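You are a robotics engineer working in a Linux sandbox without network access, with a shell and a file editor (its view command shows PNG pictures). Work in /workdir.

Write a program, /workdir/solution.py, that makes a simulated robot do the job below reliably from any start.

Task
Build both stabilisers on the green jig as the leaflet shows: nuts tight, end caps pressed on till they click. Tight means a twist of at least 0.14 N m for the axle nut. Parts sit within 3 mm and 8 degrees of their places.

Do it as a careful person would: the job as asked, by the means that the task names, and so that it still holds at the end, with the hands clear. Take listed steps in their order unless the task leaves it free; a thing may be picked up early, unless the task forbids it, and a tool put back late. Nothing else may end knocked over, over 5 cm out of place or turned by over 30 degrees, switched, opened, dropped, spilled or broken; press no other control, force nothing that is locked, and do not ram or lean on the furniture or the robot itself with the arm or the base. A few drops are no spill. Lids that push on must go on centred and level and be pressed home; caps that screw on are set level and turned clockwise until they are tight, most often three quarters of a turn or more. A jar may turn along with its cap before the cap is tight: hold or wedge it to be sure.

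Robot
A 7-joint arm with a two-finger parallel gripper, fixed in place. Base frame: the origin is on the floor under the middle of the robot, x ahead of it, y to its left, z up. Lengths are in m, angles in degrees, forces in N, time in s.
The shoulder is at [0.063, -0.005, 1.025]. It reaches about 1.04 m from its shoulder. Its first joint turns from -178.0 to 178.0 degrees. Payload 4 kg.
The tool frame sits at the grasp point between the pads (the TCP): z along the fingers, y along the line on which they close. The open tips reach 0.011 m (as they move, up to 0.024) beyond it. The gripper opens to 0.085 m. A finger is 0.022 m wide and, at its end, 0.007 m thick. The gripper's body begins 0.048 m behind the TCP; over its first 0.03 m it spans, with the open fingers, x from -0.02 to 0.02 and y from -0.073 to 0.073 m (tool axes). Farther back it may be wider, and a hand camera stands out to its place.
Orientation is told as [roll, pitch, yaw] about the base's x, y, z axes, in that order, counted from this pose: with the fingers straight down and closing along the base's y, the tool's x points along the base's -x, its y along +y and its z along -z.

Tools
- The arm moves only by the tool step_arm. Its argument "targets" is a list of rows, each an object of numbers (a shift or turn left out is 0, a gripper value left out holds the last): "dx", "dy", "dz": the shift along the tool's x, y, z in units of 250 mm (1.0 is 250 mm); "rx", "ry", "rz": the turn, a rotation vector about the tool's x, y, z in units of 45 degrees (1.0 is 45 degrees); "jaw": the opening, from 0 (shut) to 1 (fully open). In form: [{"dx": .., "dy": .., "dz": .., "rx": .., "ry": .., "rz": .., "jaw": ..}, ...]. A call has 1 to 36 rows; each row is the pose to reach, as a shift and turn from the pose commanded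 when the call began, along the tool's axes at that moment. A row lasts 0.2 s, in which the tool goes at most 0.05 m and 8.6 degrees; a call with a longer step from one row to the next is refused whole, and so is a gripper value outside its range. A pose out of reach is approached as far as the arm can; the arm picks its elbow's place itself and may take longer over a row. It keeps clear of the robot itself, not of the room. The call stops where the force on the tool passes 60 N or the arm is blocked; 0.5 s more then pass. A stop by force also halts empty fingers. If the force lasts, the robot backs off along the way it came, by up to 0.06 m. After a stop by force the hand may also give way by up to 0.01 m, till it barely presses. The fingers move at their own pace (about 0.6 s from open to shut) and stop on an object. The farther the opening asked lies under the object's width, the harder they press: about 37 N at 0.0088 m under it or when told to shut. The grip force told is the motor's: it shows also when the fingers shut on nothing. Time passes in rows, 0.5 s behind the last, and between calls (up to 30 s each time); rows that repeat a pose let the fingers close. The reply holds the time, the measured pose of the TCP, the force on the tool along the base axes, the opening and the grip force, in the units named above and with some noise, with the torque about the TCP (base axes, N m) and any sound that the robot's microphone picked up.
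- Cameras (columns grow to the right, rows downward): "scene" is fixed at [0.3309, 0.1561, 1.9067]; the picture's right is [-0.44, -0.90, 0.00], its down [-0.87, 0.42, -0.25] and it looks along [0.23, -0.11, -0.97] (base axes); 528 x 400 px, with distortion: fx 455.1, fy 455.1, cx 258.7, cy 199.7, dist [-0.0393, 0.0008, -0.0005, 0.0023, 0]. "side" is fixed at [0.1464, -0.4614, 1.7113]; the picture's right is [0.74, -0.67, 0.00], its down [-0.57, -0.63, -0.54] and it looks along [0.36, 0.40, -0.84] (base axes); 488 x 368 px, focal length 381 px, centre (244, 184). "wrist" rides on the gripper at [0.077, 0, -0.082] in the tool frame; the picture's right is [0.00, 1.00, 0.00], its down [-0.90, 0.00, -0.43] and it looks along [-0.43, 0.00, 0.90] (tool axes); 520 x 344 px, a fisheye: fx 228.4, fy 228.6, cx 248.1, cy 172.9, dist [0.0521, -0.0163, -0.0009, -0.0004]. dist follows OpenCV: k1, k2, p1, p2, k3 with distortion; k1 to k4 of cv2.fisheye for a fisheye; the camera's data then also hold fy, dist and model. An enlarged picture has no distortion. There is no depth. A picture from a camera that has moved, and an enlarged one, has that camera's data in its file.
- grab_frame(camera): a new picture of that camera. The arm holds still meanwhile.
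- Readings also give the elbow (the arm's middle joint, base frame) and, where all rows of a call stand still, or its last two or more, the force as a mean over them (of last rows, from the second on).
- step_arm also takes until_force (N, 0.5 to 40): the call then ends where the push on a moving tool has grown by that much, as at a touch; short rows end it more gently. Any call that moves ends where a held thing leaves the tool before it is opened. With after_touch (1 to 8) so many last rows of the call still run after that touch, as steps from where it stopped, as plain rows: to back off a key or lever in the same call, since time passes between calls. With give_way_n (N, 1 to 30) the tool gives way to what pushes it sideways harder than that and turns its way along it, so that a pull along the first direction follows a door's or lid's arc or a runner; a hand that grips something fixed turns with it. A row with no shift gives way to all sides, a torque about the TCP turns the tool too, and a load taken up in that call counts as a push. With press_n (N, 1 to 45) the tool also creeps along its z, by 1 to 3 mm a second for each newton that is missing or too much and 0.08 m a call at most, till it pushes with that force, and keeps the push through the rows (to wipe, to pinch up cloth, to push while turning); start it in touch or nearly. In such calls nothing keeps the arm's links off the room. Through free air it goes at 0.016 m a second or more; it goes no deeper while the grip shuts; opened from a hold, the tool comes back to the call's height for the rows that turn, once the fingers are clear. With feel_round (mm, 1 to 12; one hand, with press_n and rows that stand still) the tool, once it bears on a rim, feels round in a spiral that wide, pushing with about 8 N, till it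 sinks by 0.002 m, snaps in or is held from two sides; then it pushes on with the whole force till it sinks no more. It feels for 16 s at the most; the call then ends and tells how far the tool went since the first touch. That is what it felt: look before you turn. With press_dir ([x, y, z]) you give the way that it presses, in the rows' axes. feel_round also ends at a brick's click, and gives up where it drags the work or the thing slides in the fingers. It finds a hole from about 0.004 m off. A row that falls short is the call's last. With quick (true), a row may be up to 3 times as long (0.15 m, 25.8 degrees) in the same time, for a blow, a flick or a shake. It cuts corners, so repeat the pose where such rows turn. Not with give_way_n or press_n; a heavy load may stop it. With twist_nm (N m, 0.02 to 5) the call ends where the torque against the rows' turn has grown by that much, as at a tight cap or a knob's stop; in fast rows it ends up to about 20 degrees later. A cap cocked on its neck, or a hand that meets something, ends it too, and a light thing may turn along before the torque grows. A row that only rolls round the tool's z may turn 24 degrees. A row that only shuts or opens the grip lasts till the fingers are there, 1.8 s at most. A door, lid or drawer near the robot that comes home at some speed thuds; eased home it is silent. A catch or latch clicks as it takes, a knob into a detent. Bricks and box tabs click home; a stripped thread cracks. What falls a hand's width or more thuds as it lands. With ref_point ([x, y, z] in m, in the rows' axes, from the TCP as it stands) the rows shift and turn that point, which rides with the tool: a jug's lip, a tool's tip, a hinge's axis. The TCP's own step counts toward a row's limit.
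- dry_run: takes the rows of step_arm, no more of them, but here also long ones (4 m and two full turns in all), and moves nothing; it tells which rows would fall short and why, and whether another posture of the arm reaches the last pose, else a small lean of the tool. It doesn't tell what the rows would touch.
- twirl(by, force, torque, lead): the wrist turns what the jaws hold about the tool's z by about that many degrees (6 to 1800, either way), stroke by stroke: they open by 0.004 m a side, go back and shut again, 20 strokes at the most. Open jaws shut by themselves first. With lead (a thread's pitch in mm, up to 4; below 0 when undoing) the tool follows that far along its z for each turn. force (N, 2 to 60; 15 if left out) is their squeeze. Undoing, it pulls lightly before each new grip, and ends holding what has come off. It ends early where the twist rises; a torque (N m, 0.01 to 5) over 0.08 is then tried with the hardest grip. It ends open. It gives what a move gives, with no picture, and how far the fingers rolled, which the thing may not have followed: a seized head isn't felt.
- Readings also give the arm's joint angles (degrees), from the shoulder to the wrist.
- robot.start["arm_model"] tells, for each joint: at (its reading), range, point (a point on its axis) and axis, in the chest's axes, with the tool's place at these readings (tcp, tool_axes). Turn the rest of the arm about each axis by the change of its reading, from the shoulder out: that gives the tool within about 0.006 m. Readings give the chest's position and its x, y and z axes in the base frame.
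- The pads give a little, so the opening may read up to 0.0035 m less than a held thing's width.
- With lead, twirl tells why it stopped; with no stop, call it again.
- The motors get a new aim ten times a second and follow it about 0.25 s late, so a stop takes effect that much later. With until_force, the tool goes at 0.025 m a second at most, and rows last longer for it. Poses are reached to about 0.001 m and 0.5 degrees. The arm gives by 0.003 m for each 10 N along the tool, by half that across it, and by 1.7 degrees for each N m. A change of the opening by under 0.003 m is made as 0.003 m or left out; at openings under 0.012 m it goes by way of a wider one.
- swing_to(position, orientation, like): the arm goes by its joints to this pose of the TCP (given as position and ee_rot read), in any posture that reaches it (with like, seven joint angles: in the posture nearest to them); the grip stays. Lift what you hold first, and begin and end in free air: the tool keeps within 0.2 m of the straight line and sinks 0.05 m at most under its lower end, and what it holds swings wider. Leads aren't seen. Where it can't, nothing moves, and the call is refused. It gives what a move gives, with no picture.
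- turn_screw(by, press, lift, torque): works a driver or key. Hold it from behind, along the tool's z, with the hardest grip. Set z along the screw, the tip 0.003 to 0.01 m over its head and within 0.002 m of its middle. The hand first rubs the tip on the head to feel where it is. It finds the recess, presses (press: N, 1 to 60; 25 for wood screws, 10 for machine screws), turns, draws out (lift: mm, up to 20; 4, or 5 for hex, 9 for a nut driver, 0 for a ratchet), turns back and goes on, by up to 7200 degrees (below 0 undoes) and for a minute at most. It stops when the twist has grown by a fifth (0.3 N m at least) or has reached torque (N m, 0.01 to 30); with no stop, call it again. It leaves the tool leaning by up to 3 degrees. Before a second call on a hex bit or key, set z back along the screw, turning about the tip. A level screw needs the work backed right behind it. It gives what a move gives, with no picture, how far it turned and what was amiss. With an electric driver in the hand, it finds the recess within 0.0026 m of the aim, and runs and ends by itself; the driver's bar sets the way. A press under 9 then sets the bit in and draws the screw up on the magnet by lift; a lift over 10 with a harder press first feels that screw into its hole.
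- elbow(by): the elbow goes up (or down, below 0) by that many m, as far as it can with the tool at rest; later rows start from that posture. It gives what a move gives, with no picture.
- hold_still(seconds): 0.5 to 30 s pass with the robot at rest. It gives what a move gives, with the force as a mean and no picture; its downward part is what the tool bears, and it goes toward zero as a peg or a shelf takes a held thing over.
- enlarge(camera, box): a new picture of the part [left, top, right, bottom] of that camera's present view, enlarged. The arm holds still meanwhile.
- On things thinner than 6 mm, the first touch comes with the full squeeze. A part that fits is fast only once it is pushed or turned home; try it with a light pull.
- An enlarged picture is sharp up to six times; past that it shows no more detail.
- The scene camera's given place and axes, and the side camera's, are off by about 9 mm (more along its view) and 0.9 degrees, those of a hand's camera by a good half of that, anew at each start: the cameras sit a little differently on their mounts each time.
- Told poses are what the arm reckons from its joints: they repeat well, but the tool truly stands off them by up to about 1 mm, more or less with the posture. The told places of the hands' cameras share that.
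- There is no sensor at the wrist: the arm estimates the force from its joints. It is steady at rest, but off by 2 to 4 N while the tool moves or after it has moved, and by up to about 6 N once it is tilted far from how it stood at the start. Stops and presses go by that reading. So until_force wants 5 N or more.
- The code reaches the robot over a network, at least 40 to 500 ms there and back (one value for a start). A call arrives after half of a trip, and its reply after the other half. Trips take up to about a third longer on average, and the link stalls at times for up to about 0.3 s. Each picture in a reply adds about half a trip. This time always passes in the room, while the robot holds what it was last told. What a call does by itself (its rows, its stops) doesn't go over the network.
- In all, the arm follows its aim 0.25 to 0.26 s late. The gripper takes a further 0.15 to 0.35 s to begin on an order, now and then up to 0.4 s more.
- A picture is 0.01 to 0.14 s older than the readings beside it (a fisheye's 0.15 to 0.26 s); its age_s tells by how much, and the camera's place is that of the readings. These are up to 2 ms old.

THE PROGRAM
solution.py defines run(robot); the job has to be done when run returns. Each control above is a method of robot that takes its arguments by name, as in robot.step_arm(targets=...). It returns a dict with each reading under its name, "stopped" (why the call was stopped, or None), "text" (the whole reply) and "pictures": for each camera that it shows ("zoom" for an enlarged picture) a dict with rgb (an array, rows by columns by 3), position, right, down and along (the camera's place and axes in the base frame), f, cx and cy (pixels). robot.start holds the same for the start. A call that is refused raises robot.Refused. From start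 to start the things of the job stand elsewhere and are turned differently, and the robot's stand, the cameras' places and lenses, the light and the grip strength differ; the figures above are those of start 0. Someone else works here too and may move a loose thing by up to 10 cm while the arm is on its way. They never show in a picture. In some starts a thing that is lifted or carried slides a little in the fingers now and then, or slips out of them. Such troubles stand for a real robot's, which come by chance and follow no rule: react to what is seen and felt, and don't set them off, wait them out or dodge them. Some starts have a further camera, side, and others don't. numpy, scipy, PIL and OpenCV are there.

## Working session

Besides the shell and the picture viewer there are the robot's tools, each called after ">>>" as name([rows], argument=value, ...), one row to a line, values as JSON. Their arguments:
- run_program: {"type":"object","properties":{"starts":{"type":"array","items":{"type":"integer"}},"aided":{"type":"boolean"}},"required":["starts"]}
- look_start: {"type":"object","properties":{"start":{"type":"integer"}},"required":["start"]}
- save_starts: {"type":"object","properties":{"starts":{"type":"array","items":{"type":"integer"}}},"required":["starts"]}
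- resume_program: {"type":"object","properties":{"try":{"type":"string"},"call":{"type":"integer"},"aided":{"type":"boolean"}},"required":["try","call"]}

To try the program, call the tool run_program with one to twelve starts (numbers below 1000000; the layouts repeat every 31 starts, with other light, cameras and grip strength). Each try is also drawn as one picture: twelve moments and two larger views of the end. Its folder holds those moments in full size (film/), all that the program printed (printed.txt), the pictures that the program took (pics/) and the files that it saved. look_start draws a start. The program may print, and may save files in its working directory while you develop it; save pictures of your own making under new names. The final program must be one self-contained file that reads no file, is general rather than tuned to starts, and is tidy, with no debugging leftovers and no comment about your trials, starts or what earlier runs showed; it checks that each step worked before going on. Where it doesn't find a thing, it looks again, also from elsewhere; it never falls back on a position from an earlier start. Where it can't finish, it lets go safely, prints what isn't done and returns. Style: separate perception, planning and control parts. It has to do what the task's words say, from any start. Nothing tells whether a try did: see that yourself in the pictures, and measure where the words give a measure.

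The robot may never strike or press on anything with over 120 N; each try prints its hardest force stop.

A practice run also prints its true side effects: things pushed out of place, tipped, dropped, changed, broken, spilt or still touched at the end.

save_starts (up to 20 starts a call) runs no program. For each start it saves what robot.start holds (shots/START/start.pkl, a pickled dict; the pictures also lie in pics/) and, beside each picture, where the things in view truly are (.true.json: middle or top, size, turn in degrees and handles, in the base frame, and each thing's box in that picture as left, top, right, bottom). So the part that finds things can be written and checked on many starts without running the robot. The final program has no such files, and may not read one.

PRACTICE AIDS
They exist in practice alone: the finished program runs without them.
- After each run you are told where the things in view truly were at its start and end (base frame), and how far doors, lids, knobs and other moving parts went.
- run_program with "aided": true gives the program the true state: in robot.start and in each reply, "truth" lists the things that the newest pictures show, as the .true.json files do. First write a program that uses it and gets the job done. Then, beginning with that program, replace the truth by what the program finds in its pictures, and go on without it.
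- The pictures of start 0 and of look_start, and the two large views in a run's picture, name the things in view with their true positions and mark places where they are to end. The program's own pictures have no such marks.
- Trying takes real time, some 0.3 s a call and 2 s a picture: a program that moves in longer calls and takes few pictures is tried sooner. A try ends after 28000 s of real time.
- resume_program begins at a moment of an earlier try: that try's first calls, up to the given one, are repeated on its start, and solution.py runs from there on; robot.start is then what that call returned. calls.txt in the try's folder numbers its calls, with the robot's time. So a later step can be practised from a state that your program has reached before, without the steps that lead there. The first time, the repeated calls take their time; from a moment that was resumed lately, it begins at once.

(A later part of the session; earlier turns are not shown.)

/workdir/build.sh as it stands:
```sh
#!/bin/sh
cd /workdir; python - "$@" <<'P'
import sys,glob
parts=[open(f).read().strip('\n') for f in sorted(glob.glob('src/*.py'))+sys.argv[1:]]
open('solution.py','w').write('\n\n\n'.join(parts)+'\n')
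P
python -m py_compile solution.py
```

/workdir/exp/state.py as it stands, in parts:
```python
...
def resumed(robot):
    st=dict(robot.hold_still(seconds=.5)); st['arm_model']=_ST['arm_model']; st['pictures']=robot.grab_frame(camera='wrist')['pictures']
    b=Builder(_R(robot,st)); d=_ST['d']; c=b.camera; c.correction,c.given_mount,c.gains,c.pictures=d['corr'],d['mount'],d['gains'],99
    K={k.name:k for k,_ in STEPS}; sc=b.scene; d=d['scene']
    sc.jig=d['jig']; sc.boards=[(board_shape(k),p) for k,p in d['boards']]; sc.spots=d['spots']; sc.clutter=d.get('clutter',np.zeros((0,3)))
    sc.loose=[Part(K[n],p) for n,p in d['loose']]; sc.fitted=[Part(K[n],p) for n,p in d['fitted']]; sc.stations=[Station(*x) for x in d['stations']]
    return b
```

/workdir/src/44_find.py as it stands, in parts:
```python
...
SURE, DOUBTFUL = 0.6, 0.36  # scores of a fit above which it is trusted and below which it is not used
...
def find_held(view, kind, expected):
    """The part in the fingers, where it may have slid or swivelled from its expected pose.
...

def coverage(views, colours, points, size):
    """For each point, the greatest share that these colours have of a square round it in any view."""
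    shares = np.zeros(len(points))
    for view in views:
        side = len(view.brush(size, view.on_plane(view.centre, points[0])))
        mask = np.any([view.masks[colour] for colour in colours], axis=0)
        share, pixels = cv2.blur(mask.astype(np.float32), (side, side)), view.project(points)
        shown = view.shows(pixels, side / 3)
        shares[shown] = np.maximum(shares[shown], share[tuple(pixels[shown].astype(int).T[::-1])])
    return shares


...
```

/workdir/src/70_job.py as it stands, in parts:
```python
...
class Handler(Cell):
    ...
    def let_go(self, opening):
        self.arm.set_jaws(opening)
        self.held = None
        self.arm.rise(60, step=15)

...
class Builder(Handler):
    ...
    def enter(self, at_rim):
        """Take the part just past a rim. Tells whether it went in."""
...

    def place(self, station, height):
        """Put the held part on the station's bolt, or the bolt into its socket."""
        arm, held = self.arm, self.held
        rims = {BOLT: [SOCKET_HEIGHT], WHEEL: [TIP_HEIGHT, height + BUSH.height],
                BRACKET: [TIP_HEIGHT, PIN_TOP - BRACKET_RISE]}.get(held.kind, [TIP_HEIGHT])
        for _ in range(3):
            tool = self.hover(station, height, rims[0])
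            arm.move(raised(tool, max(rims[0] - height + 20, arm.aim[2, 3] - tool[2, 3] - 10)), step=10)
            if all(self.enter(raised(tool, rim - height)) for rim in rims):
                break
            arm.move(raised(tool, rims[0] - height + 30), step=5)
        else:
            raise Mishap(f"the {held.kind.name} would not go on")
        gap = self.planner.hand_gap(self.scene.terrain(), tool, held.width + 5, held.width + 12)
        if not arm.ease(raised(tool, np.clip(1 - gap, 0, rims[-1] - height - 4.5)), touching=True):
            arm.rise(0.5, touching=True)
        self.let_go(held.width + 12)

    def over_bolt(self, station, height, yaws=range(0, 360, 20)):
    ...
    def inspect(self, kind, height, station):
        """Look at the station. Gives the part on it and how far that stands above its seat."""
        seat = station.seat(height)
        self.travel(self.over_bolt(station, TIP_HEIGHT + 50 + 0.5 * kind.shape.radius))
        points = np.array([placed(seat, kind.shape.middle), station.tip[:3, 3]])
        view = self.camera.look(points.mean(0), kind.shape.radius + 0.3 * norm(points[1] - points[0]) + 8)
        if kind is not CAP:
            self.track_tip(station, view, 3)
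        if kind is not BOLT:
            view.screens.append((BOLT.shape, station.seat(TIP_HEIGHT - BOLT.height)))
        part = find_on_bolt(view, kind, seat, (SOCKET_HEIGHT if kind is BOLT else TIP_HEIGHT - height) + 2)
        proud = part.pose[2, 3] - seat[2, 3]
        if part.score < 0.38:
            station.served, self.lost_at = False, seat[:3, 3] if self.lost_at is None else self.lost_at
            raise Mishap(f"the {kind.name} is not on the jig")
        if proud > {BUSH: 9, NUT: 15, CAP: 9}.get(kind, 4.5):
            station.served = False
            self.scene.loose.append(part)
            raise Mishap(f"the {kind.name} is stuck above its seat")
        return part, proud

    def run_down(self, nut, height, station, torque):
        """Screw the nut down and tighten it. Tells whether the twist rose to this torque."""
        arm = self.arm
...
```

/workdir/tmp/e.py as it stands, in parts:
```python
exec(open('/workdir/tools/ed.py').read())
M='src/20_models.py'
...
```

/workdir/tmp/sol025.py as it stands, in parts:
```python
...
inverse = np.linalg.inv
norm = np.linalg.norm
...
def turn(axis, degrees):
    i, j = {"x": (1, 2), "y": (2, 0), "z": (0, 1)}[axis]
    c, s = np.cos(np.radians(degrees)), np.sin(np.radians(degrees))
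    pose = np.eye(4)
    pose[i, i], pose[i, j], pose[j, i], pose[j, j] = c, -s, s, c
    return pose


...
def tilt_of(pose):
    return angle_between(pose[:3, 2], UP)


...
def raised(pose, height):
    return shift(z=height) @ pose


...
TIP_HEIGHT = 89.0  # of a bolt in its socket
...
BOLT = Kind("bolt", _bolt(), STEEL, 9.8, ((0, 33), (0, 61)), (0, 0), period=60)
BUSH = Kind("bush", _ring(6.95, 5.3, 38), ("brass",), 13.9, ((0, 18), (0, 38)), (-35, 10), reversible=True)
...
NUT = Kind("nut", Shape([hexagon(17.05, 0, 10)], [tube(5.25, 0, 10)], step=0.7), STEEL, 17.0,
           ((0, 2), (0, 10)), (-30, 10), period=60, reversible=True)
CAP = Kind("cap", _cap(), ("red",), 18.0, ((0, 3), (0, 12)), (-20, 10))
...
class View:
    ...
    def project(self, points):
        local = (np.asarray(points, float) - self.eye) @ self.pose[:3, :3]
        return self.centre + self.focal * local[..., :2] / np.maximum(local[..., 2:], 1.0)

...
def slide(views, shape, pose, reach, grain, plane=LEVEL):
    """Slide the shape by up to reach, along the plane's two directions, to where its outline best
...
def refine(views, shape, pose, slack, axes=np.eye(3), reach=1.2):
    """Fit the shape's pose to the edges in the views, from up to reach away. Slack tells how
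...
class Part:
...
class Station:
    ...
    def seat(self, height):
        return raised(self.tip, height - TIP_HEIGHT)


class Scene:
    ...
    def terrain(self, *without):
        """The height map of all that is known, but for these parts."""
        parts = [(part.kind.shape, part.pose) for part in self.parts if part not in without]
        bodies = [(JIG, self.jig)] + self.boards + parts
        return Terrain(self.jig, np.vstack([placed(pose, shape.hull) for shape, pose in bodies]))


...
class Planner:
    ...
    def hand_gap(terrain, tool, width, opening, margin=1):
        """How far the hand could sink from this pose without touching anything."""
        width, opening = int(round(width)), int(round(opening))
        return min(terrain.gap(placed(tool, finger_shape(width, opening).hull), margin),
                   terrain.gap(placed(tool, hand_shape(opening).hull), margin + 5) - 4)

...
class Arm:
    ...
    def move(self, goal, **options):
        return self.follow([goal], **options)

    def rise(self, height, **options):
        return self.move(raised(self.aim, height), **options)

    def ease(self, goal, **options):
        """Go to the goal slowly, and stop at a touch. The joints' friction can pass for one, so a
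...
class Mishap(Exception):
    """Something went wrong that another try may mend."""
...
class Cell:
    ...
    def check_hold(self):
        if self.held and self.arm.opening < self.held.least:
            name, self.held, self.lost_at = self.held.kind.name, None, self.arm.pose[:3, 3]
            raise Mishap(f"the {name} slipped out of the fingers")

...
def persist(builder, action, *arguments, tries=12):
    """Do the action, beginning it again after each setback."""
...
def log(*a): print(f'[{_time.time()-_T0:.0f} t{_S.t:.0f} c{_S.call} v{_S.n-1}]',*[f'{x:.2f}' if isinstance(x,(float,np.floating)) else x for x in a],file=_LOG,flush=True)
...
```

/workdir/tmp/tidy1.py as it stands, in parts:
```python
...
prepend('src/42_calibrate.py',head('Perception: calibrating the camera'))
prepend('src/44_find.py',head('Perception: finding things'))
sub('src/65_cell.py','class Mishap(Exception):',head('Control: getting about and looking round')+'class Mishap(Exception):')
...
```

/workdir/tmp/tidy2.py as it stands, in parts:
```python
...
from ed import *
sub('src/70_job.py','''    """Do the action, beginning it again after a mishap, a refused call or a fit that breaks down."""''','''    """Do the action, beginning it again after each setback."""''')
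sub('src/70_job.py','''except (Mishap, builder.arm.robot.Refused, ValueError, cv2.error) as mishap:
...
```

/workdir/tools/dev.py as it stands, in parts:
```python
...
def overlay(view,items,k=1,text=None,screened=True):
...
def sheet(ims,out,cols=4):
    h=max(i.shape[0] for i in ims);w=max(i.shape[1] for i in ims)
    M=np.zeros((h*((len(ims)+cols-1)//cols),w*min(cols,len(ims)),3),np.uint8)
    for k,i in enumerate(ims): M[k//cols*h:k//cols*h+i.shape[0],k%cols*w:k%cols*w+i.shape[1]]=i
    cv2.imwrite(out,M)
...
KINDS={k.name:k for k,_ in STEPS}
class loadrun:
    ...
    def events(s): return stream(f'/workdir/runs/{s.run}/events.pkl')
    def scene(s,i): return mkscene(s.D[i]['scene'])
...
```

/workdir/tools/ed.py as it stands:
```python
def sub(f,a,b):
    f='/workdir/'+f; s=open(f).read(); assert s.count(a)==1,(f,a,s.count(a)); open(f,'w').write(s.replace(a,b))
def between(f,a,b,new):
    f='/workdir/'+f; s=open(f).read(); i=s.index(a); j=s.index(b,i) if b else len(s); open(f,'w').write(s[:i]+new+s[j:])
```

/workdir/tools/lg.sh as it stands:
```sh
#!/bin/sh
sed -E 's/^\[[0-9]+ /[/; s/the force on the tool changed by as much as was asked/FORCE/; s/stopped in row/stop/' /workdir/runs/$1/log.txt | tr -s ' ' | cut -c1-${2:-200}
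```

```bash
cd /workdir && cat > tmp/q.py <<'E'
exec(open('/workdir/tools/dev.py').read())
ims=[]
for r,n in [('025_start110',102),('025_start104',27)]:
    V=loadrun(r); e=[e for e in V.events() if e['what']=='held' and e['views']==[n]][0]; K=KINDS[e['kind']]
    v=V[n]; T=inverse(v.tool); p=find_held(v,K,e['guess'])
    c=v.project(p.middle).astype(int)*3; h=300 if K is CAP else 450
    for it in ([(K.shape,e['guess'])],[(K.shape,p.pose)]):
        ims.append(cv2.resize(overlay(v,it,3)[max(c[1]-h,0):c[1]+h,max(c[0]-h,0):c[0]+h],(600,600),interpolation=cv2.INTER_AREA))
sheet(ims,'/workdir/tmp/a.png',2)
E
python tmp/q.py; tools/lg.sh 025_start101 | grep -n -B8 -A30 "wiggle dab" | sed -n 1,50p
```

```text
53-[t316 c178 v44] let go at [-71.4 -48.2 12.6] tilt 0.09 [-0.2 0.2 -0.7]
54-[t322 c183 v45] tip 0.61 [0.3 0. ]
55-[t322 c183 v45] onbolt wheel 0.82 [-0.3 -0.7 0.7 -0.3 0.8 -0. ]
56-[t322 c183 v45] FIT wheel right
57-[t333 c189 v47] pinpoint wheel 0.76/t10@520,-134 z -12.40 [ 0.8 -0.3 -0.4]
58-[t353 c194 v47] picked lean -0.00 [-0.4 0. 47.5] op 32.00 23.10 [-41.8 54.7 12.6 61.7 -16.7 73.1 -30.8]
59-[t360 c197 v48] held wheel 0.71 [-0.4 0.4 0.1 0.5 -0.1 0. ]
60-[t369 c201 v48] enter True [-0.1 0.7 -4.2] [-0.5 -0.8 -0.8]
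61:[t378 c206 v48] wiggle dab dz 0.00 [-2.8 0.5 7.6]
62:[t381 c208 v48] wiggle dab dz -0.40 [-1.8 -0.8 5.4]
63:[t385 c210 v48] wiggle dab dz 0.20 [-1.8 0.2 7.3]
64:[t388 c212 v48] wiggle dab dz 0.30 [-2. 0.2 6. ]
65:[t392 c214 v48] wiggle dab dz -0.20 [-1.7 -0.7 7.4]
66:[t395 c216 v48] wiggle dab dz 0.20 [-2.4 -1.1 6.5]
67:[t399 c218 v48] wiggle dab dz -0.80 [-1.5 -0.8 6.9]
68:[t402 c220 v48] wiggle dab dz 0.90 [-1.7 -0.2 8.4]
69:[t406 c222 v48] wiggle dab dz -0.30 [-1.1 1.4 7.8]
70:[t410 c224 v48] wiggle dab dz 0.00 [-1.5 1.2 7.7]
71:[t413 c226 v48] wiggle dab dz 0.10 [-1.8 0.4 7. ]
72:[t417 c228 v48] wiggle dab dz -0.50 [-1.7 1.3 6.4]
73:[t421 c230 v48] wiggle dab dz 0.40 [-1.9 1. 7.3]
74:[t425 c232 v48] wiggle dab dz -0.20 [-0.7 0.4 6.6]
75-[t425 c232 v48] enter False [ 0.8 -1.4 0.6] [-0.7 0.4 6.6]
76-[t431 c236 v49] held wheel 0.70 [-1. 0.1 -0.3 -0.1 -2.1 -0. ]
77-[t440 c240 v49] enter True [-0.3 -0. -4.7] [-2.2 -0.3 -1.4]
78-[t445 c243 v49] enter True [ 0. -0.1 -4.7] [-0.6 -0.2 -1.5]
79-[t447 c244 v49] let go at [ 71.9 -48.2 9.8] tilt 0.15 [-1.4 0.4 -0.1]
80-[t453 c249 v50] tip 0.57 [-0.6 -0.2]
81-[t453 c249 v50] onbolt wheel 0.81 [-0.6 -0.3 1.1 -0. 0.8 -0.2]
82-[t453 c249 v50] FIT washer left
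83-[t465 c255 v52] pinpoint washer 0.79@-286,-82 z -1.40 [ 0.6 -0.5 -1.4]
84-[t475 c260 v52] picked lean 0.00 [-0.1 0. 20.6] op 22.30 23.00 [ 35.5 55.8 -11.1 62.1 10.3 62.9 -24. ]
85-[t480 c263 v53] held washer 0.75 [ 0.6 0.7 -0.7 -0.6 -0.6 -0. ]
86-[t480 c263 v53] tip 0.37 [0.4 0.1]
87-[t486 c267 v53] enter True [ 0.1 0.6 -4.6] [-0.4 -0.3 0.4]
88-[t488 c268 v53] let go at [-72.2 -47.7 51.3] tilt 0.33 [0.3 0.2 0.1]
89-[t494 c273 v54] tip 0.50 [ 0.3 -0.2]
90-[t494 c273 v54] onbolt washer 0.64 [-0.8 -0.5 -0.5 -0.6 1.4 0. ]
91-[t494 c273 v54] FIT washer right
92-[t503 c279 v56] pinpoint washer 0.80@293,-58 z -1.24 [ 1.1 0.1 -1.2]
93-[t514 c284 v56] picked lean -0.10 [-0.1 -0. 20.4] op 22.30 23.00 [-20. 43.8 -0.9 87.7 0.7 48.5 1.2]
94-[t518 c287 v57] held washer 0.75 [-0.9 0.7 -0.3 -0.5 0.2 -0. ]
95-[t518 c287 v57] tip 0.32 [-0.4 -0.4]
96-[t524 c291 v57] enter True [ 0.1 0.1 -4.3] [-0.5 0.2 0.3]
97-[t526 c292 v57] let go at [ 72.6 -48.2 50.7] tilt 0.44 [-0.2 -0.7 1.1]
98-[t532 c297 v58] tip 0.50 [-0.4 -0.2]
99-[t532 c297 v58] onbolt washer 0.63 [-0.3 -0.3 -0.9 0.1 1.8 -0. ]
100-[t532 c297 v58] FIT spacer left
101-[t542 c303 v60] pinpoint spacer 0.84@-355,-65 z -10.94 [ 0.5 -0.4 -1. ]
102-[t553 c308 v60] picked lean -0.00 [ 0.2 0. 26.3] op 19.10 23.00 [ 39. 65.8 -16.5 41.1 15.4 74.6 -10.2]
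```

View /workdir/tmp/a.png

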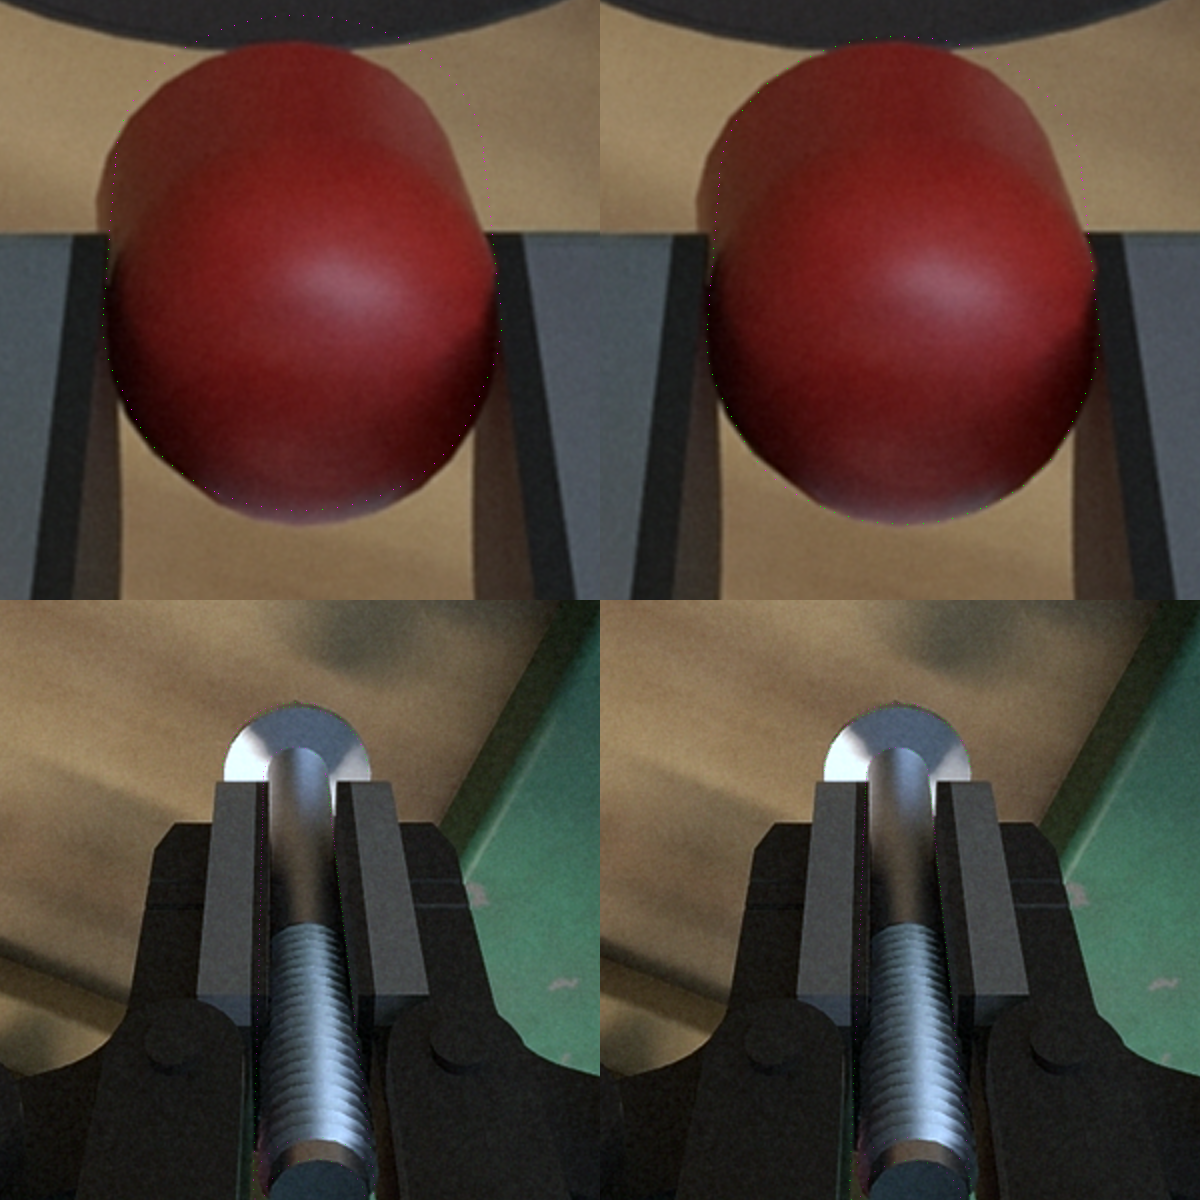

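```bash
cd /workdir && cat > tmp/lg.py <<'E'
import glob,re,sys,collections
import numpy as np
H=dict(bolt=1,bush=9.1,wheel=9.1,spacer=49.6,bracket=61.6,nut=68.1,cap=80)
out=collections.defaultdict(list)
for n in sys.argv[1:]:
  for f in sorted(glob.glob(f'/workdir/runs/{n}_*/log.txt')):
    ent=False;stops=0
    for l in open(f):
        if 'FIT' in l: k=l.split()[-2]; ent=False
        if ' enter ' in l: ent='True' in l; stops=0
        if 'said' in l: stops+=1
        if 'let go at' in l and ent:
            z=float(re.search(r'let go at \[([^\]]*)\]',l)[1].split()[2]); out[k].append((z,stops,f.split('/')[-2])); ent=False
for k,a in out.items():
    a.sort(); print(k,len(a),'min',a[0][0],'med',a[len(a)//2][0],'top',[(z,s,r[:3]+'_'+r[9:]) for z,s,r in a[-5:]])
E
python tmp/lg.py 018 023 025
```

```text
bolt 70 min 0.9 med 1.5 top [(2.4, 0, '025_97'), (2.6, 0, '025_101'), (2.7, 0, '025_101'), (2.7, 0, '025_107'), (2.8, 0, '018_44')]
bush 69 min 8.7 med 9.8 top [(11.8, 0, '018_77'), (26.6, 0, '023_94'), (57.7, 2, '018_42'), (58.0, 2, '018_48'), (85.0, 2, '025_107')]
wheel 68 min 9.3 med 10.1 top [(13.1, 0, '018_44'), (14.0, 0, '018_35'), (14.2, 0, '023_100'), (14.7, 0, '025_97'), (15.6, 0, '023_99')]
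washer 136 min 49.6 med 68.3 top [(71.5, 0, '023_99'), (71.6, 0, '025_101'), (71.6, 0, '025_138'), (72.0, 0, '025_101'), (72.9, 0, '018_40')]
spacer 68 min 49.2 med 49.8 top [(52.0, 0, '025_101'), (57.0, 2, '018_43'), (57.2, 2, '025_104'), (57.4, 2, '025_139'), (57.5, 2, '023_94')]
bracket 68 min 61.1 med 61.7 top [(62.2, 0, '025_110'), (62.3, 0, '018_47'), (62.3, 0, '025_101'), (62.3, 0, '025_96'), (62.4, 0, '018_48')]
nut 66 min 76.0 med 77.6 top [(78.3, 2, '023_98'), (78.3, 2, '023_99'), (78.3, 2, '025_131'), (78.4, 2, '018_33'), (78.4, 2, '025_102')]
cap 66 min 80.4 med 81.0 top [(81.4, 0, '025_131'), (81.4, 0, '025_97'), (81.4, 1, '018_44'), (81.6, 0, '018_33'), (81.6, 0, '025_97')]
```

```bash
cd /workdir && python - <<'E'
exec(open('tools/ed.py').read())
sub('src/70_job.py','''    def place(self, station, height):''','''    def lower(self, seated, rim):
        """Take the part on down, as far as it goes and the fingers have room. Tells whether it got
        well past the rim, which lies this high above its seat."""
        arm, width = self.arm, self.held.width
        gap = self.planner.hand_gap(self.scene.terrain(), seated, width + 5, width + 12)
        if arm.ease(raised(seated, np.clip(1 - gap, 0, rim - 4.5)), touching=True):
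            return True
        to_go = arm.pose[2, 3] - seated[2, 3]
        arm.rise(0.5, touching=True)
        self.check_hold()
        return to_go < max(0.8 * rim - 3.5, 3.5)

    def place(self, station, height):''')
sub('src/70_job.py','''            if all(self.enter(raised(tool, rim - height)) for rim in rims):
                break
            arm.move(raised(tool, rims[0] - height + 30), step=5)
        else:
            raise Mishap(f"the {held.kind.name} would not go on")
        gap = self.planner.hand_gap(self.scene.terrain(), tool, held.width + 5, held.width + 12)
        if not arm.ease(raised(tool, np.clip(1 - gap, 0, rims[-1] - height - 4.5)), touching=True):
            arm.rise(0.5, touching=True)
        self.let_go(held.width + 12)
''','''            if all(self.enter(raised(tool, rim - height)) for rim in rims) and self.lower(tool, rims[-1] - height):
                self.let_go(held.width + 12)
                return
            arm.move(raised(tool, rims[0] - height + 30), step=5)
        raise Mishap(f"the {held.kind.name} would not go on")
''')
E
cat > tmp/q.py <<'E'
exec(open('/workdir/tools/dev.py').read())
V=loadrun('025_start107'); e=[e for e in V.events() if e['what']=='onbolt' and e['views']==[38]][0]
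v=V[38]; sc=V.scene(38); st=sc.stations[0]
def find_perched(view, kind, tip):
    guesses = [raised(tip, -3) @ turn("z", yaw) @ turn("y", tilt) for yaw in range(0, 360, 15) for tilt in (8, 16, 24, 32)]
    matches = sorted((slide([view], kind.shape, guess, 6, 0.8) for guess in guesses), key=first)[-4:]
    return max((Part(kind, *refine([view], kind.shape, pose, (2, 2, 2, 8, 8, 4), reach=2)[::-1]) for _, pose in matches), key=score_of)
p=find_perched(v,BUSH,st.tip); print(p.score,tilt_of(p.pose),p.middle)
sheet([overlay(v,[(BUSH.shape,p.pose)],1.5)],'/workdir/tmp/a.png',1)
E
python tmp/q.py
```

```text
0.7952003901654996 27.371747984542566 [379.63 579.78 865.86]
```

View /workdir/tmp/a.png

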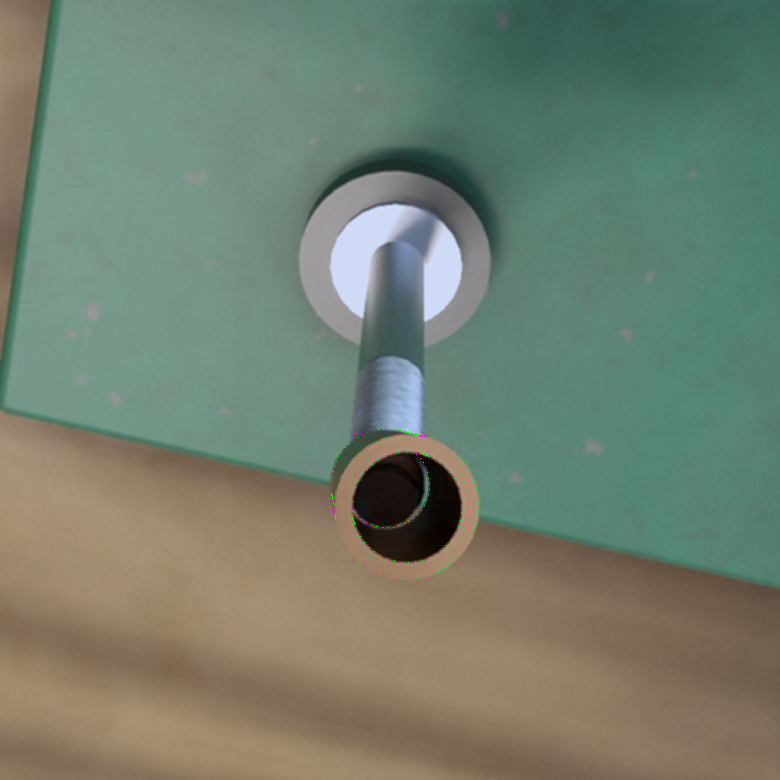

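```bash
cd /workdir && python - <<'E'
exec(open('tools/ed.py').read())
sub('src/44_find.py','''def coverage(views''','''def find_cocked(view, kind, tip):
    """The part as it best fits the view if it hangs askew on the bolt's tip."""
    guesses = [raised(tip, -3) @ turn("z", yaw) @ turn("y", tilt) @ turn("z", -yaw)
               for yaw in range(0, 360, 15) for tilt in (8, 16, 24, 32)]
    matches = sorted((slide([view], kind.shape, guess, 6, 0.8) for guess in guesses), key=first)[-4:]
    fits = [refine([view], kind.shape, pose, (2, 2, 2, 8, 8, 4), reach=2) for _, pose in matches]
    return Part(kind, *max(fits, key=first)[::-1])


def coverage(views''')
sub('src/70_job.py','''        proud = part.pose[2, 3] - seat[2, 3]
        if part.score < 0.38:
            station.served, self.lost_at = False, seat[:3, 3] if self.lost_at is None else self.lost_at
            raise Mishap(f"the {kind.name} is not on the jig")
        if proud > {BUSH: 9, NUT: 15, CAP: 9}.get(kind, 4.5):
            station.served = False
            self.scene.loose.append(part)
            raise Mishap(f"the {kind.name} is stuck above its seat")
        return part, proud
''','''        proud = part.pose[2, 3] - seat[2, 3]
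        if part.score < 0.38:
            part = find_cocked(view, kind, station.tip)
            if part.score < SURE:
                station.served, self.lost_at = False, seat[:3, 3] if self.lost_at is None else self.lost_at
                raise Mishap(f"the {kind.name} is not on the jig")
        elif proud < {BUSH: 9, NUT: 15, CAP: 9}.get(kind, 4.5):
            return part, proud
        station.served = False
        self.scene.loose.append(part)
        raise Mishap(f"the {kind.name} is stuck above its seat")
''')
E
cat > tmp/q.py <<'E'
exec(open('/workdir/tools/dev.py').read())
for d in sorted(sum((glob.glob(f'/workdir/runs/{n}_*') for n in ('018','022','023','025')),[])):
    r=os.path.basename(d); V=loadrun(r)
    for e in V.events():
        if e['what']=='onbolt' and e['score']<.38:
            v=V[e['views'][0]]; K=KINDS[e['kind']]
            try: sc=V.scene(v.n)
            except Exception: continue
            st=min(sc.stations,key=lambda s:norm((s.tip-e['guess'])[:2,3]))
            if K is not BOLT: v.screens.append((BOLT.shape, st.seat(TIP_HEIGHT - BOLT.height)))
            t=time.time(); p=find_cocked(v,K,st.tip); print(r,v.n,K.name,round(e['score'],2),round(p.score,2),round(time.time()-t,1),end='; ')
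E
python tmp/q.py; cat tools/mkstate.py exp/e7.py
```

```text
018_start33 72 bracket 0.08 0.19 0.6; 018_start35 88 nut 0.1 0.19 0.3; 018_start40 72 bracket 0.13 0.19 0.6; 018_start47 94 cap 0.16 0.39 0.3; 018_start77 68 wheel 0.05 0.06 2.3; 018_start77 125 cap 0.22 0.28 0.3; 022_start77 38 bolt 0.08 0.13 0.5; 022_start77 48 bolt 0.09 0.14 0.4; 022_start77 58 bush 0.11 0.14 0.2; 022_start77 67 bush 0.11 0.11 0.3; 022_start77 80 wheel 0.05 0.07 2.2; 022_start77 138 wheel 0.07 0.09 2.1; 022_start77 196 wheel 0.07 0.08 2.1; 022_start77 199 wheel 0.06 0.05 2.0; 022_start77 225 washer 0.08 0.18 0.3; 022_start77 249 spacer 0.07 0.13 0.2; 023_start94 40 bush 0.11 0.13 0.3; 023_start95 70 bracket 0.11 0.16 0.6; 025_start102 89 nut 0.07 0.17 0.3; 025_start107 38 bush 0.14 0.8 0.2; 025_start109 31 bolt 0.07 0.18 0.4; exec(open('/workdir/tools/dev.py').read())
import base64
# mkstate.py RUN CALL -> exp/state.py : resumed(robot) gives a Builder in the state of the last picture up to that call
r,c=sys.argv[1],int(sys.argv[2]); d=[d for d in loadrun(r).D if d['call']<=c][-1]; s=int(r.split('start')[1].split('_')[0])
st=pickle.load(open(f'/workdir/shots/{s%31}/start.pkl','rb'))
blob=base64.b64encode(pickle.dumps(dict(d={k:d[k] for k in('scene','corr','mount','gains')},arm_model=st['arm_model'])))
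open('/workdir/exp/state.py','w').write(f'''
import base64 as _b64
_ST=_pk.loads(_b64.b64decode({blob!r}))
class _R:
    def __init__(s,r,st): s.r,s.start=r,st
    def __getattr__(s,n): return getattr(s.r,n)
def resumed(robot):
    st=dict(robot.hold_still(seconds=.5)); st['arm_model']=_ST['arm_model']; st['pictures']=robot.grab_frame(camera='wrist')['pictures']
    b=Builder(_R(robot,st)); d=_ST['d']; c=b.camera; c.correction,c.given_mount,c.gains,c.pictures=d['corr'],d['mount'],d['gains'],99
    K={{k.name:k for k,_ in STEPS}}; sc=b.scene; d=d['scene']
    sc.jig=d['jig']; sc.boards=[(board_shape(k),p) for k,p in d['boards']]; sc.spots=d['spots']; sc.clutter=d.get('clutter',np.zeros((0,3)))
    sc.loose=[Part(K[n],p) for n,p in d['loose']]; sc.fitted=[Part(K[n],p) for n,p in d['fitted']]; sc.stations=[Station(*x) for x in d['stations']]
    return b
''')
print(d['call'],d['tag'],[n for n,_ in d['scene']['loose']],len(d['scene']['fitted']))
def _run(robot):
    b=resumed(robot); b.lost_at=b.arm.pose[:3,3]
    Builder.tighten=lambda *a:None
    persist(b,b.fit,NUT,68.1,b.scene.stations[0],tries=4)
    for p in list(b.scene.loose):
        b.examine(p); keep=b.scene.loose; b.scene.loose=[p]; b.make_room(p); b.scene.loose=keep; b.examine(p)
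```

```bash
cd /workdir; python tools/mkstate.py 025_start107 134 && cat > exp/e8.py <<'E'
def _run(robot):
    b=resumed(robot); s=b.scene.stations; s[0].served=True
    persist(b,b.fit,BUSH,9.1,s[0],tries=5)
E
./build.sh exp/devhead.py exp/state.py exp/e8.py; sed -n 1,400p src/50_plan.py
```

```text
124 measure_hold ['bracket', 'wheel', 'wheel', 'bracket', 'washer', 'washer', 'washer', 'washer', 'spacer', 'cap', 'cap', 'nut', 'nut', 'bush', 'spacer'] 2


# ======================================================================================
# Planning
# ======================================================================================

class Reach:
    """Which poses of the tool the arm takes with ease, elbow up."""
    UPPER_ARM, FOREARM, HAND = 420.0, 314.0, 310.0
    # Farther to the left, a low elbow nears the mast on the robot's stand, and a high one the mast's head.
    MAST_BEARINGS = (90.0, 62.0)

    def __init__(self, start):
        joints = np.array(start["arm_model"]["point"])
        self.shoulder = 1000 * (np.array(start["chest position"]) + (*joints[0][:2], joints[1][2]))

    def bearing(self, point):
        return heading(point[:2] - self.shoulder[:2])

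    def coordinates(self, pose):
        """The wrist's bearing, distance and height from the shoulder, then the tool's tilt
        (two values) and its roll, which is nought with the camera on the far side."""
        wrist = placed(pose, (0, 0, -self.HAND)) - self.shoulder
        axes = (turn("z", -heading(wrist)) @ pose)[:3, :3]
        tilt = swing(-UP, axes[:, 2])
        return np.r_[heading(wrist), norm(wrist[:2]), wrist[2],
                     Rotation.from_matrix(tilt).as_rotvec(degrees=True)[:2], heading(tilt.T @ axes[:, 0])]

    def pose_at(self, coordinates):
        bearing, distance, height, tilt_x, tilt_y, roll = coordinates
        return (shift(*self.shoulder) @ turn("z", bearing) @ small_motion([distance, 0, height, tilt_x, tilt_y, 0])
                @ turn("z", roll + 180) @ POINTING_DOWN @ shift(z=self.HAND))

    def strain(self, pose):
        """Nought in the middle of the joints' ranges, a few near their ends, infinite beyond."""
        wrist = placed(pose, (0, 0, -self.HAND)) - self.shoulder
        span = norm(wrist)
        if not 295 < span < 724:
            return np.inf
        elevation, excess = np.arcsin(wrist[2] / span), self.UPPER_ARM ** 2 - self.FOREARM ** 2
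        upper_slope = np.degrees(elevation + np.arccos((span ** 2 + excess) / (2 * self.UPPER_ARM * span)))
        fore_slope = np.degrees(elevation - np.arccos((span ** 2 - excess) / (2 * self.FOREARM * span)))
        x, y, z = (turn("y", fore_slope) @ turn("z", -heading(wrist)) @ pose)[:3, :3].T
        hinge = np.array([0, -z[2], z[1]])
        twist, bend, roll = heading(hinge[1:]), np.degrees(np.arccos(z[0])), heading((-hinge @ y, hinge @ x))
        shares = np.array([twist / 100, (bend - 62) / 50, roll / 150, max(upper_slope - 60, 0) / 22,
                           max(span - 660, 0) / 64])
        if np.abs(shares).max() >= 1:
            return np.inf
        trespass = max(heading(wrist) - np.interp(upper_slope, (45, 70), self.MAST_BEARINGS), 0)
        return 3 * (shares ** 4).sum() + shares[2] ** 2 + (trespass / 4) ** 2


class Terrain:
    """A height map of the bench and all that stands on it, in 1 mm cells round the jig."""
    CORNER, SIZE = np.array([-850, -550]), np.array([1700, 1000])

    def __init__(self, jig, points):
        self._to_cells = shift(*-self.CORNER, jig[2, 3]) @ inverse(jig)
        heights = np.full(self.SIZE, jig[2, 3] - PLATE_HEIGHT, np.float32)
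        np.maximum.at(heights, self._cells(points), points[:, 2].astype(np.float32))
        self._maps = {0: cv2.morphologyEx(heights, cv2.MORPH_CLOSE, np.ones((3, 3), np.uint8))}

    def _cells(self, points):
        return tuple(np.clip(np.round(placed(self._to_cells, points)[:, :2]).astype(int), 0, self.SIZE - 1).T)

    def heights(self, points, margin):
        """The greatest height within margin of each point; the least, if margin is negative."""
        if margin not in self._maps:
            spread = cv2.dilate if margin > 0 else cv2.erode
            self._maps[margin] = spread(self._maps[0], np.ones((2 * abs(margin) + 1,) * 2, np.uint8))
        return self._maps[margin][self._cells(points)]

    def gap(self, points, margin):
        """How far the points could sink before one comes within margin beside something."""
        return (points[:, 2] - self.heights(points, margin)).min()


@dataclass
class Grasp:
    kind: Kind
    tool: np.ndarray  # the tool's pose
    part: np.ndarray  # the part's pose in the tool's frame
    width: float  # the part's width between the pads
    opening: float  # the jaws' opening on the way in
    least: float  # the narrowest opening at which they can still be holding the part

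    @property
    def closing(self):
        """The opening to ask of the jaws. A hard squeeze would shoot a slipping cap out over its dome."""
        return self.least - 1.5 if self.kind is CAP else 0.0

    @property
    def lean(self):
        """The lean that the hand has when the part stands upright."""
        return heading(-self.part[[2, 0], 2])

    @property
    def is_across(self):
        """Whether the jaws close across the part's axis."""
        return abs(self.part[1, 2]) < 0.2

    def allows_fitting(self, tolerance=2.0):
        least, most = self.kind.leans
        return self.is_across and least - tolerance < self.lean < most + tolerance


def leaning(yaw, lean):
    """The tool pointing down with its camera towards yaw; a positive lean lowers the camera."""
    return turn("z", yaw + 180) @ POINTING_DOWN @ turn("y", -lean)


def cheapest(options, surcharge, limit=np.inf):
    """Of (cost, option) pairs, the best once surcharge(option) = (cost, result) is added."""
    best = None
    for cost, option in sorted(options, key=first):
        if cost >= limit:
            break
        extra, result = surcharge(option)
        if cost + extra < limit:
            limit, best = cost + extra, result
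    return limit, best


class Planner:
    """Chooses viewpoints, grasps, places and routes."""
    LIFT = 110.0  # the rise that has to be within reach above every grasp
    HEADROOM = 105.0  # long routes stay this far above the bench, for things that are not known
    CLUTTER_HEIGHT = 40.0
    LEANS = (-62.0, 37.0)  # how far the hand can lean close to the bench

    def __init__(self, reach, scene):
        self.reach, self.scene = reach, scene
        self.bumps = []  # poses that the tool could not get to, because it touched something

    def viewpoint(self, mount, point, distance, roll=0.0, lean=-20.0):
        """A tool pose from which the camera sees the point, as near to roll and lean as can be."""
        options = []
        for extra_roll, extra_lean in itertools.product(range(-90, 91, 15), range(-45, 31, 5)):
            axes = leaning(self.reach.bearing(point) + roll + extra_roll, lean + extra_lean)
            pose = shift(*(point - placed(axes @ mount @ turn("x", 8), (0, 0, distance)))) @ axes
            options.append((abs(extra_roll) / 5 + abs(extra_lean) / 2, pose))
        terrain = self.scene.terrain()

        def check(tool):
            free = self.hand_gap(terrain, tool, FULL_OPENING, FULL_OPENING, margin=8) > 10
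            return self.reach.strain(tool) if free else np.inf, tool

        return cheapest(options, check)[1]

    def route(self, start, last_joint, goal, opening, load):
        """Poses on the way from start to goal, as low as the hand and its load can safely go."""
        a, b = self.reach.coordinates(start), self.reach.coordinates(goal)
        a[5] = last_joint + wrapped(a[5] - last_joint)
        count = int(max(norm(goal[:3, 3] - start[:3, 3]) / 15, np.abs(b - a)[3:].max() / 5)) + 2
        poses = [self.reach.pose_at(coordinates) for coordinates in np.linspace(a, b, count)]
        if self.scene.jig is None:
            return poses
        terrain = self.scene.terrain()
        width = int(round(opening / 5) * 5)
        body = np.vstack([finger_shape(width, width).hull[::3], hand_shape(width).hull, load])
        floor = self.scene.bench + self.HEADROOM * min(norm((goal - start)[:2, 3]) / 100, 1)
        heights = []
        for pose in poses:
            points = placed(pose, body)
            gap = min(terrain.gap(points, 18) - 25, points[:, 2].min() - floor)
            heights.append(pose[2, 3] - min(gap, 0))
        heights = np.minimum(np.maximum.accumulate(heights), np.maximum.accumulate(heights[::-1])[::-1])
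        return [raised(pose, height - pose[2, 3]) for pose, height in zip(poses, heights)] + [goal]

    @staticmethod
    def hand_gap(terrain, tool, width, opening, margin=1):
        """How far the hand could sink from this pose without touching anything."""
        width, opening = int(round(width)), int(round(opening))
        return min(terrain.gap(placed(tool, finger_shape(width, opening).hull), margin),
                   terrain.gap(placed(tool, hand_shape(opening).hull), margin + 5) - 4)

    def _crowding(self, terrain, tool, width, opening):
        """Infinite where the hand would touch something, else a charge for near things."""
        for margin, charge in ((1, np.inf), (3, 6.0), (8, 2.0)):
            if self.hand_gap(terrain, tool, width, opening, margin) < 0.6:
                return charge
        return 0.0

    @staticmethod
    def _pad_places(kind, lean):
        """Where the middle of the part's grip line may lie on the pads, from the middle of their
        ends. Each place is charged for how poorly the pads would cover that line, and for how far
        they would stand out below the part."""
        half = np.subtract(*kind.grip) / 2
        line = placed(inverse(leaning(90, lean)), along((0, *-half), (0, *half), 0.5))
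        deepest = max(np.abs(line[:, 2]).max(), 5)
        places = []
        for across, bite in itertools.product((0, -3, 3, -6, 6, -8, 8, -14, 14), np.arange(deepest, -3, -1)):
            cover = np.clip((bite - line[:, 2]) / 3, 0, 1) * np.clip(10 - np.abs(line[:, 0] + across), 0, 1)
            lowest = placed(leaning(90, lean), [(-across - 11, 0, bite), (-across + 11, 0, bite)])[:, 2].min()
            below = max(-lowest - np.mean(kind.grip, axis=0)[1], 0) * (not kind.leans[0] <= lean <= kind.leans[1])
            if cover.mean() > 0.15 and (kind is not WHEEL or lowest > half[1] - 0.5):
                places.append((20 * (1 - cover.mean()) + abs(across) / 2 + below, (across, bite)))
        return places

    def _effort(self, tool):
        """A charge for how awkward it is to grasp with the finger tips at this pose."""
        tilt, skew = angle_between(tool[:3, 2], -UP), abs(90 - angle_between(tool[:3, 1], UP))
        if tilt > 66 or skew > 14:
            return np.inf
        return self._strain(tool @ shift(z=-15)) + tilt / 4 + skew / 2

    def _strain(self, tool):
        return max(self.reach.strain(tool), self.reach.strain(raised(tool, self.LIFT)))

    def _surplus(self, lean):
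        """How much more this lean is than the hand can undo when it sets the part down."""
        return lean - np.clip(lean, *self.LEANS)

    def _stagings(self, kind, lean):
        """How often a part held with this lean has to be set down before it can be fitted."""
        if kind.leans[0] <= lean <= kind.leans[1]:
            return 0
        return 1 + np.searchsorted([kind.steadiness, 105], abs(self._surplus(lean)))

    def _side_grips(self, kind, pose):
        """The ways to take the part across its axis: (cost, (part, attitude, widths, pad places))."""
        upright = tilt_of(pose) < 30
        widths = kind.width, 2 * kind.shape.high[1] if kind is NUT and not upright else kind.width
        if kind is BRACKET:
            yaws = [90]
        elif kind is NUT and upright:
            yaws = range(30, 360, 60)
        else:
            yaws = heading(pose[2, :2]) + np.arange(0, 360, 15 if upright else 10)
        for lean in range(-45, kind.leans[1] + 1, 5) if kind in (WHEEL, BRACKET) else range(-180, 180, 5):
            detour = 60 * self._stagings(kind, lean) + min(abs(self._surplus(lean)), 20) + abs(lean) / 4
            places = self._pad_places(kind, lean)
            for yaw in yaws:
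                attitude = pose @ shift(0, *np.mean(kind.grip, axis=0)) @ leaning(yaw, lean)
                yield detour + self._effort(attitude), (pose, attitude, widths, places)

    def _rough_grips(self, part):
        """The ways to take a lying part by its ends or askew, which only serves to get it out of a corner."""
        kind, axis = part.kind, heading(part.pose[:3, 2])
        points = placed(part.pose, kind.shape.hull)
        places = [(abs(across) + 3 * (5 - bite), (across, bite))
                  for across in (0, -4, 4) for bite in np.arange(5, 2 - kind.width / 2, -1)]
        yaws = [yaw for yaw in range(0, 360, 10) if abs(wrapped(yaw, 90)) <= 20]
        for yaw, lean, skew in itertools.product(yaws, range(-50, 31, 5), range(-12, 13, 3)):
            attitude = shift(*part.middle) @ leaning(axis + yaw, lean) @ turn("x", skew)
            widths = min(kind.width, kind.height), np.ptp(points @ attitude[:3, 1])
            cost = 2 * abs(wrapped(yaw, 90)) + self._effort(attitude)
            deep = [(charge, place) for charge, place in places if place[1] >= 2 or yaw % 180 == 90]
            yield cost, (part.pose, attitude, widths, deep)

    def grasp(self, part):
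        """The best grasp of a loose part, or None."""
        kind, scene = part.kind, self.scene
        terrain = scene.terrain(part)
        clutter = Terrain(scene.jig, scene.clutter + (self.CLUTTER_HEIGHT - PLATE_HEIGHT) * UP)

        def risk(tool, opening):
            points = placed(tool, finger_shape(int(opening), int(opening)).hull[::3])
            nearness = sum(max(1 - norm((tool - bump) * (30, 30, 30, 1)) / 12, 0) for bump in self.bumps)
            return 40 * np.sqrt(np.mean(points[:, 2] < clutter.heights(points, 8))) + 30 * nearness

        def settle(grip):
            pose, attitude, (least, width), places = grip

            def check(choice):
                (across, bite), spare = choice
                tool = attitude @ shift(-across, 0, bite - tip_reach(width))
                grasp = Grasp(kind, tool, inverse(tool) @ pose, width, width + spare, least - 3)
                charge = self._crowding(terrain, tool, width, grasp.opening)
                return charge + risk(tool, grasp.opening) if charge < np.inf else charge, grasp

            if self.hand_gap(terrain, attitude @ shift(z=-tip_reach(width)), width, width + 8) < -40:
                return np.inf, None
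            return cheapest([(cost + (16 - spare) / 2, (place, spare)) for cost, place in places for spare in (16, 8)],
                            check)

        grips = list(self._side_grips(kind, part.pose))
        if kind.reversible:
            grips += self._side_grips(kind, part.pose @ shift(z=kind.height) @ turn("x", 180))
        grasp = cheapest(grips, settle)[1]
        if grasp is None and kind.is_small and abs(tilt_of(part.pose) - 90) < 10:
            grasp = cheapest(self._rough_grips(part), settle)[1]
        return grasp

    def _pushers(self, part, way):
        """The ways to set the finger tips behind the part: (cost, (tool, opening)). Shut fingers
        push together. Of open ones that are held askew, the lower one gets into narrow gaps."""
        points = placed(part.pose, part.kind.shape.hull)
        ground, height = points[:, 2].min(), np.ptp(points[:, 2])
        behind = part.middle + (((points - part.middle) @ way).min() - 3) * way
        hands = [(0, 0), (0, -20), (0, 20), (int(FULL_OPENING), -12), (int(FULL_OPENING), 12)]
        for yaw, lean, (opening, skew) in itertools.product(range(0, 360, 90), range(-45, 31, 15), hands):
            attitude = leaning(heading(way) + yaw, lean) @ turn("x", skew)
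            fingers = placed(attitude, finger_shape(opening, opening).hull)
            for lift in (1.0, min(0.6 * height, 7.0)):
                tips = fingers[fingers[:, 2] < fingers[:, 2].min() + height - lift]
                front = (tips @ way).max()
                nose = tips[tips @ way > front - 3].mean(0)
                offset = behind - nose - (front - nose @ way) * way
                tool = shift(*offset[:2], ground + lift - tips[:, 2].min()) @ attitude
                yield self._strain(tool) + abs(lean) / 8 + abs(skew) / 4 + lift + 3 * (yaw % 180 == 0), (tool, opening)

    def push(self, part):
        """How to slide a hemmed-in part to where it can be grasped: the tool's poses at both ends
        and the jaws' opening; or None."""
        scene = self.scene
        terrain, points = scene.terrain(part), placed(part.pose, part.kind.shape.hull)

        def check(move):
            steps = [shift(*step) for step in np.linspace(0, move, int(norm(move) / 8) + 2)]

            def crowding(pusher):
                tool, opening = pusher
                free = all(self.hand_gap(terrain, step @ tool, opening, opening) > 0.6 for step in steps)
                return self._strain(steps[-1] @ tool) if free else np.inf, (tool, steps[-1] @ tool, opening)

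            safe = points[:, 2].min() > scene.bench + 8 or min(norm(scene.spots - part.middle - move, axis=1)) < 35
            if not safe or any(terrain.gap(placed(step, points), -2) < -2 for step in steps):
                return np.inf, None
            cost, push = cheapest(self._pushers(part, unit(move)), crowding)
            outcomes = (Part(part.kind, shift(*share * move) @ part.pose) for share in (0.6, 0.85))
            return cost / 4 if push and all(map(self.grasp, outcomes)) else np.inf, push

        ways = [(scene.jig @ turn("z", yaw))[:3, 0] for yaw in range(0, 360, 15)]
        return cheapest([(length, length * way) for length in (30, 50, 75, 110) for way in ways], check)[1]

    def delivery(self, grasp, seat):
        """The tool's best pose with the part on its seat, or None."""
        terrain = self.scene.terrain()

        def check(tool):
            shortfall = -self.hand_gap(terrain, tool, grasp.width + 5, grasp.width + 12)
            return self._strain(tool) + max(shortfall, 0), tool

        yaws = range(0, 360, grasp.kind.period or 10)
        return cheapest([(0, seat @ turn("z", yaw) @ inverse(grasp.part)) for yaw in yaws], check)[1]

    def _free_spots(self, terrain, room):
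        """Some level places with this much room round them, the nearest to the jig first."""
        around = room * np.array(list(itertools.product((-1, 0, 1), (-1, 0, 1), (0,))))
        spots = [(*spot[:2], top) for spot, top in zip(self.scene.spots, terrain.heights(self.scene.spots, room))
                 if top - terrain.heights(spot + around, 0).min() < 1]
        return sorted(spots, key=lambda spot: norm(placed(inverse(self.scene.jig), spot)))[::len(spots) // 40 + 1]

    def _set_down_as(self, grasp, attitude):
        """Like set_down, for the tool in this attitude turned about the vertical."""
        kind, terrain, middle = grasp.kind, self.scene.terrain(), grasp.kind.shape.middle
        points = placed(attitude @ grasp.part, kind.shape.hull)
        foot = np.r_[placed(attitude @ grasp.part, middle)[:2], points[:, 2].min()]
        spots = self._free_spots(terrain, int(norm((points - foot)[:, :2], axis=1).max()) + 12)
        tools = [shift(*spot) @ turn("z", yaw) @ shift(*-foot) @ attitude
                 for spot in spots for yaw in range(0, 360, 20)]
        ends = np.array([grasp.tool[:2, 3], self.scene.jig[:2, 3]])
        options = [(self._strain(tool) + norm(tool[:2, 3] - ends, axis=1).sum() / 60, tool) for tool in tools]

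        def check(tool):
            fall = max(1 - self.hand_gap(terrain, tool, grasp.width, grasp.width + 14, margin=4), 0)
            return fall if fall < 12 else np.inf, (tool, fall)

        for _ in range(25):
            tool, fall = cheapest(options, check)[1] or (None, 0)
            if tool is None:
                break
            pose = tool @ grasp.part
            lying = tilt_of(pose) > 60
            axis = unit(pose[:3, 2] * (1, 1, 0)) if lying else UP
            part = Part(kind, frame(swing(pose[:3, 2], axis) @ pose[:3, :3], placed(pose, middle)) @ shift(*-middle))
            again = self.grasp(part)
            if again and again.is_across and self._stagings(kind, round(again.lean)) <= lying:
                return raised(tool, fall), part
            options = [(cost, other) for cost, other in options
                       if angle_between(other[:3, 1], tool[:3, 1]) > 25 or norm((other - tool)[:3, 3]) > 80]
        return None

    def set_down(self, grasp):
        """The tool's pose for leaving the part on a free spot, upright if the hand can lean that
        far and else on its side, and the part as it will then lie; or None."""
        kind, upright = grasp.kind, inverse(grasp.part)
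        attitudes = []
        if grasp.is_across and abs(self._surplus(grasp.lean)) <= kind.steadiness:
            attitudes += [upright @ turn("y", tip) for tip in
                          (self._surplus(grasp.lean), np.clip(grasp.lean, -kind.steadiness, kind.steadiness))]
        if kind not in (WHEEL, BRACKET):
            attitudes.append(min((leaning(0, lean) for lean in np.arange(*self.LEANS, 3)),
                                 key=lambda tool: abs(tilt_of(tool @ grasp.part) - 90) + 20 * tool[2, 2]))
        return next(filter(None, (self._set_down_as(grasp, attitude) for attitude in attitudes)), None)
```

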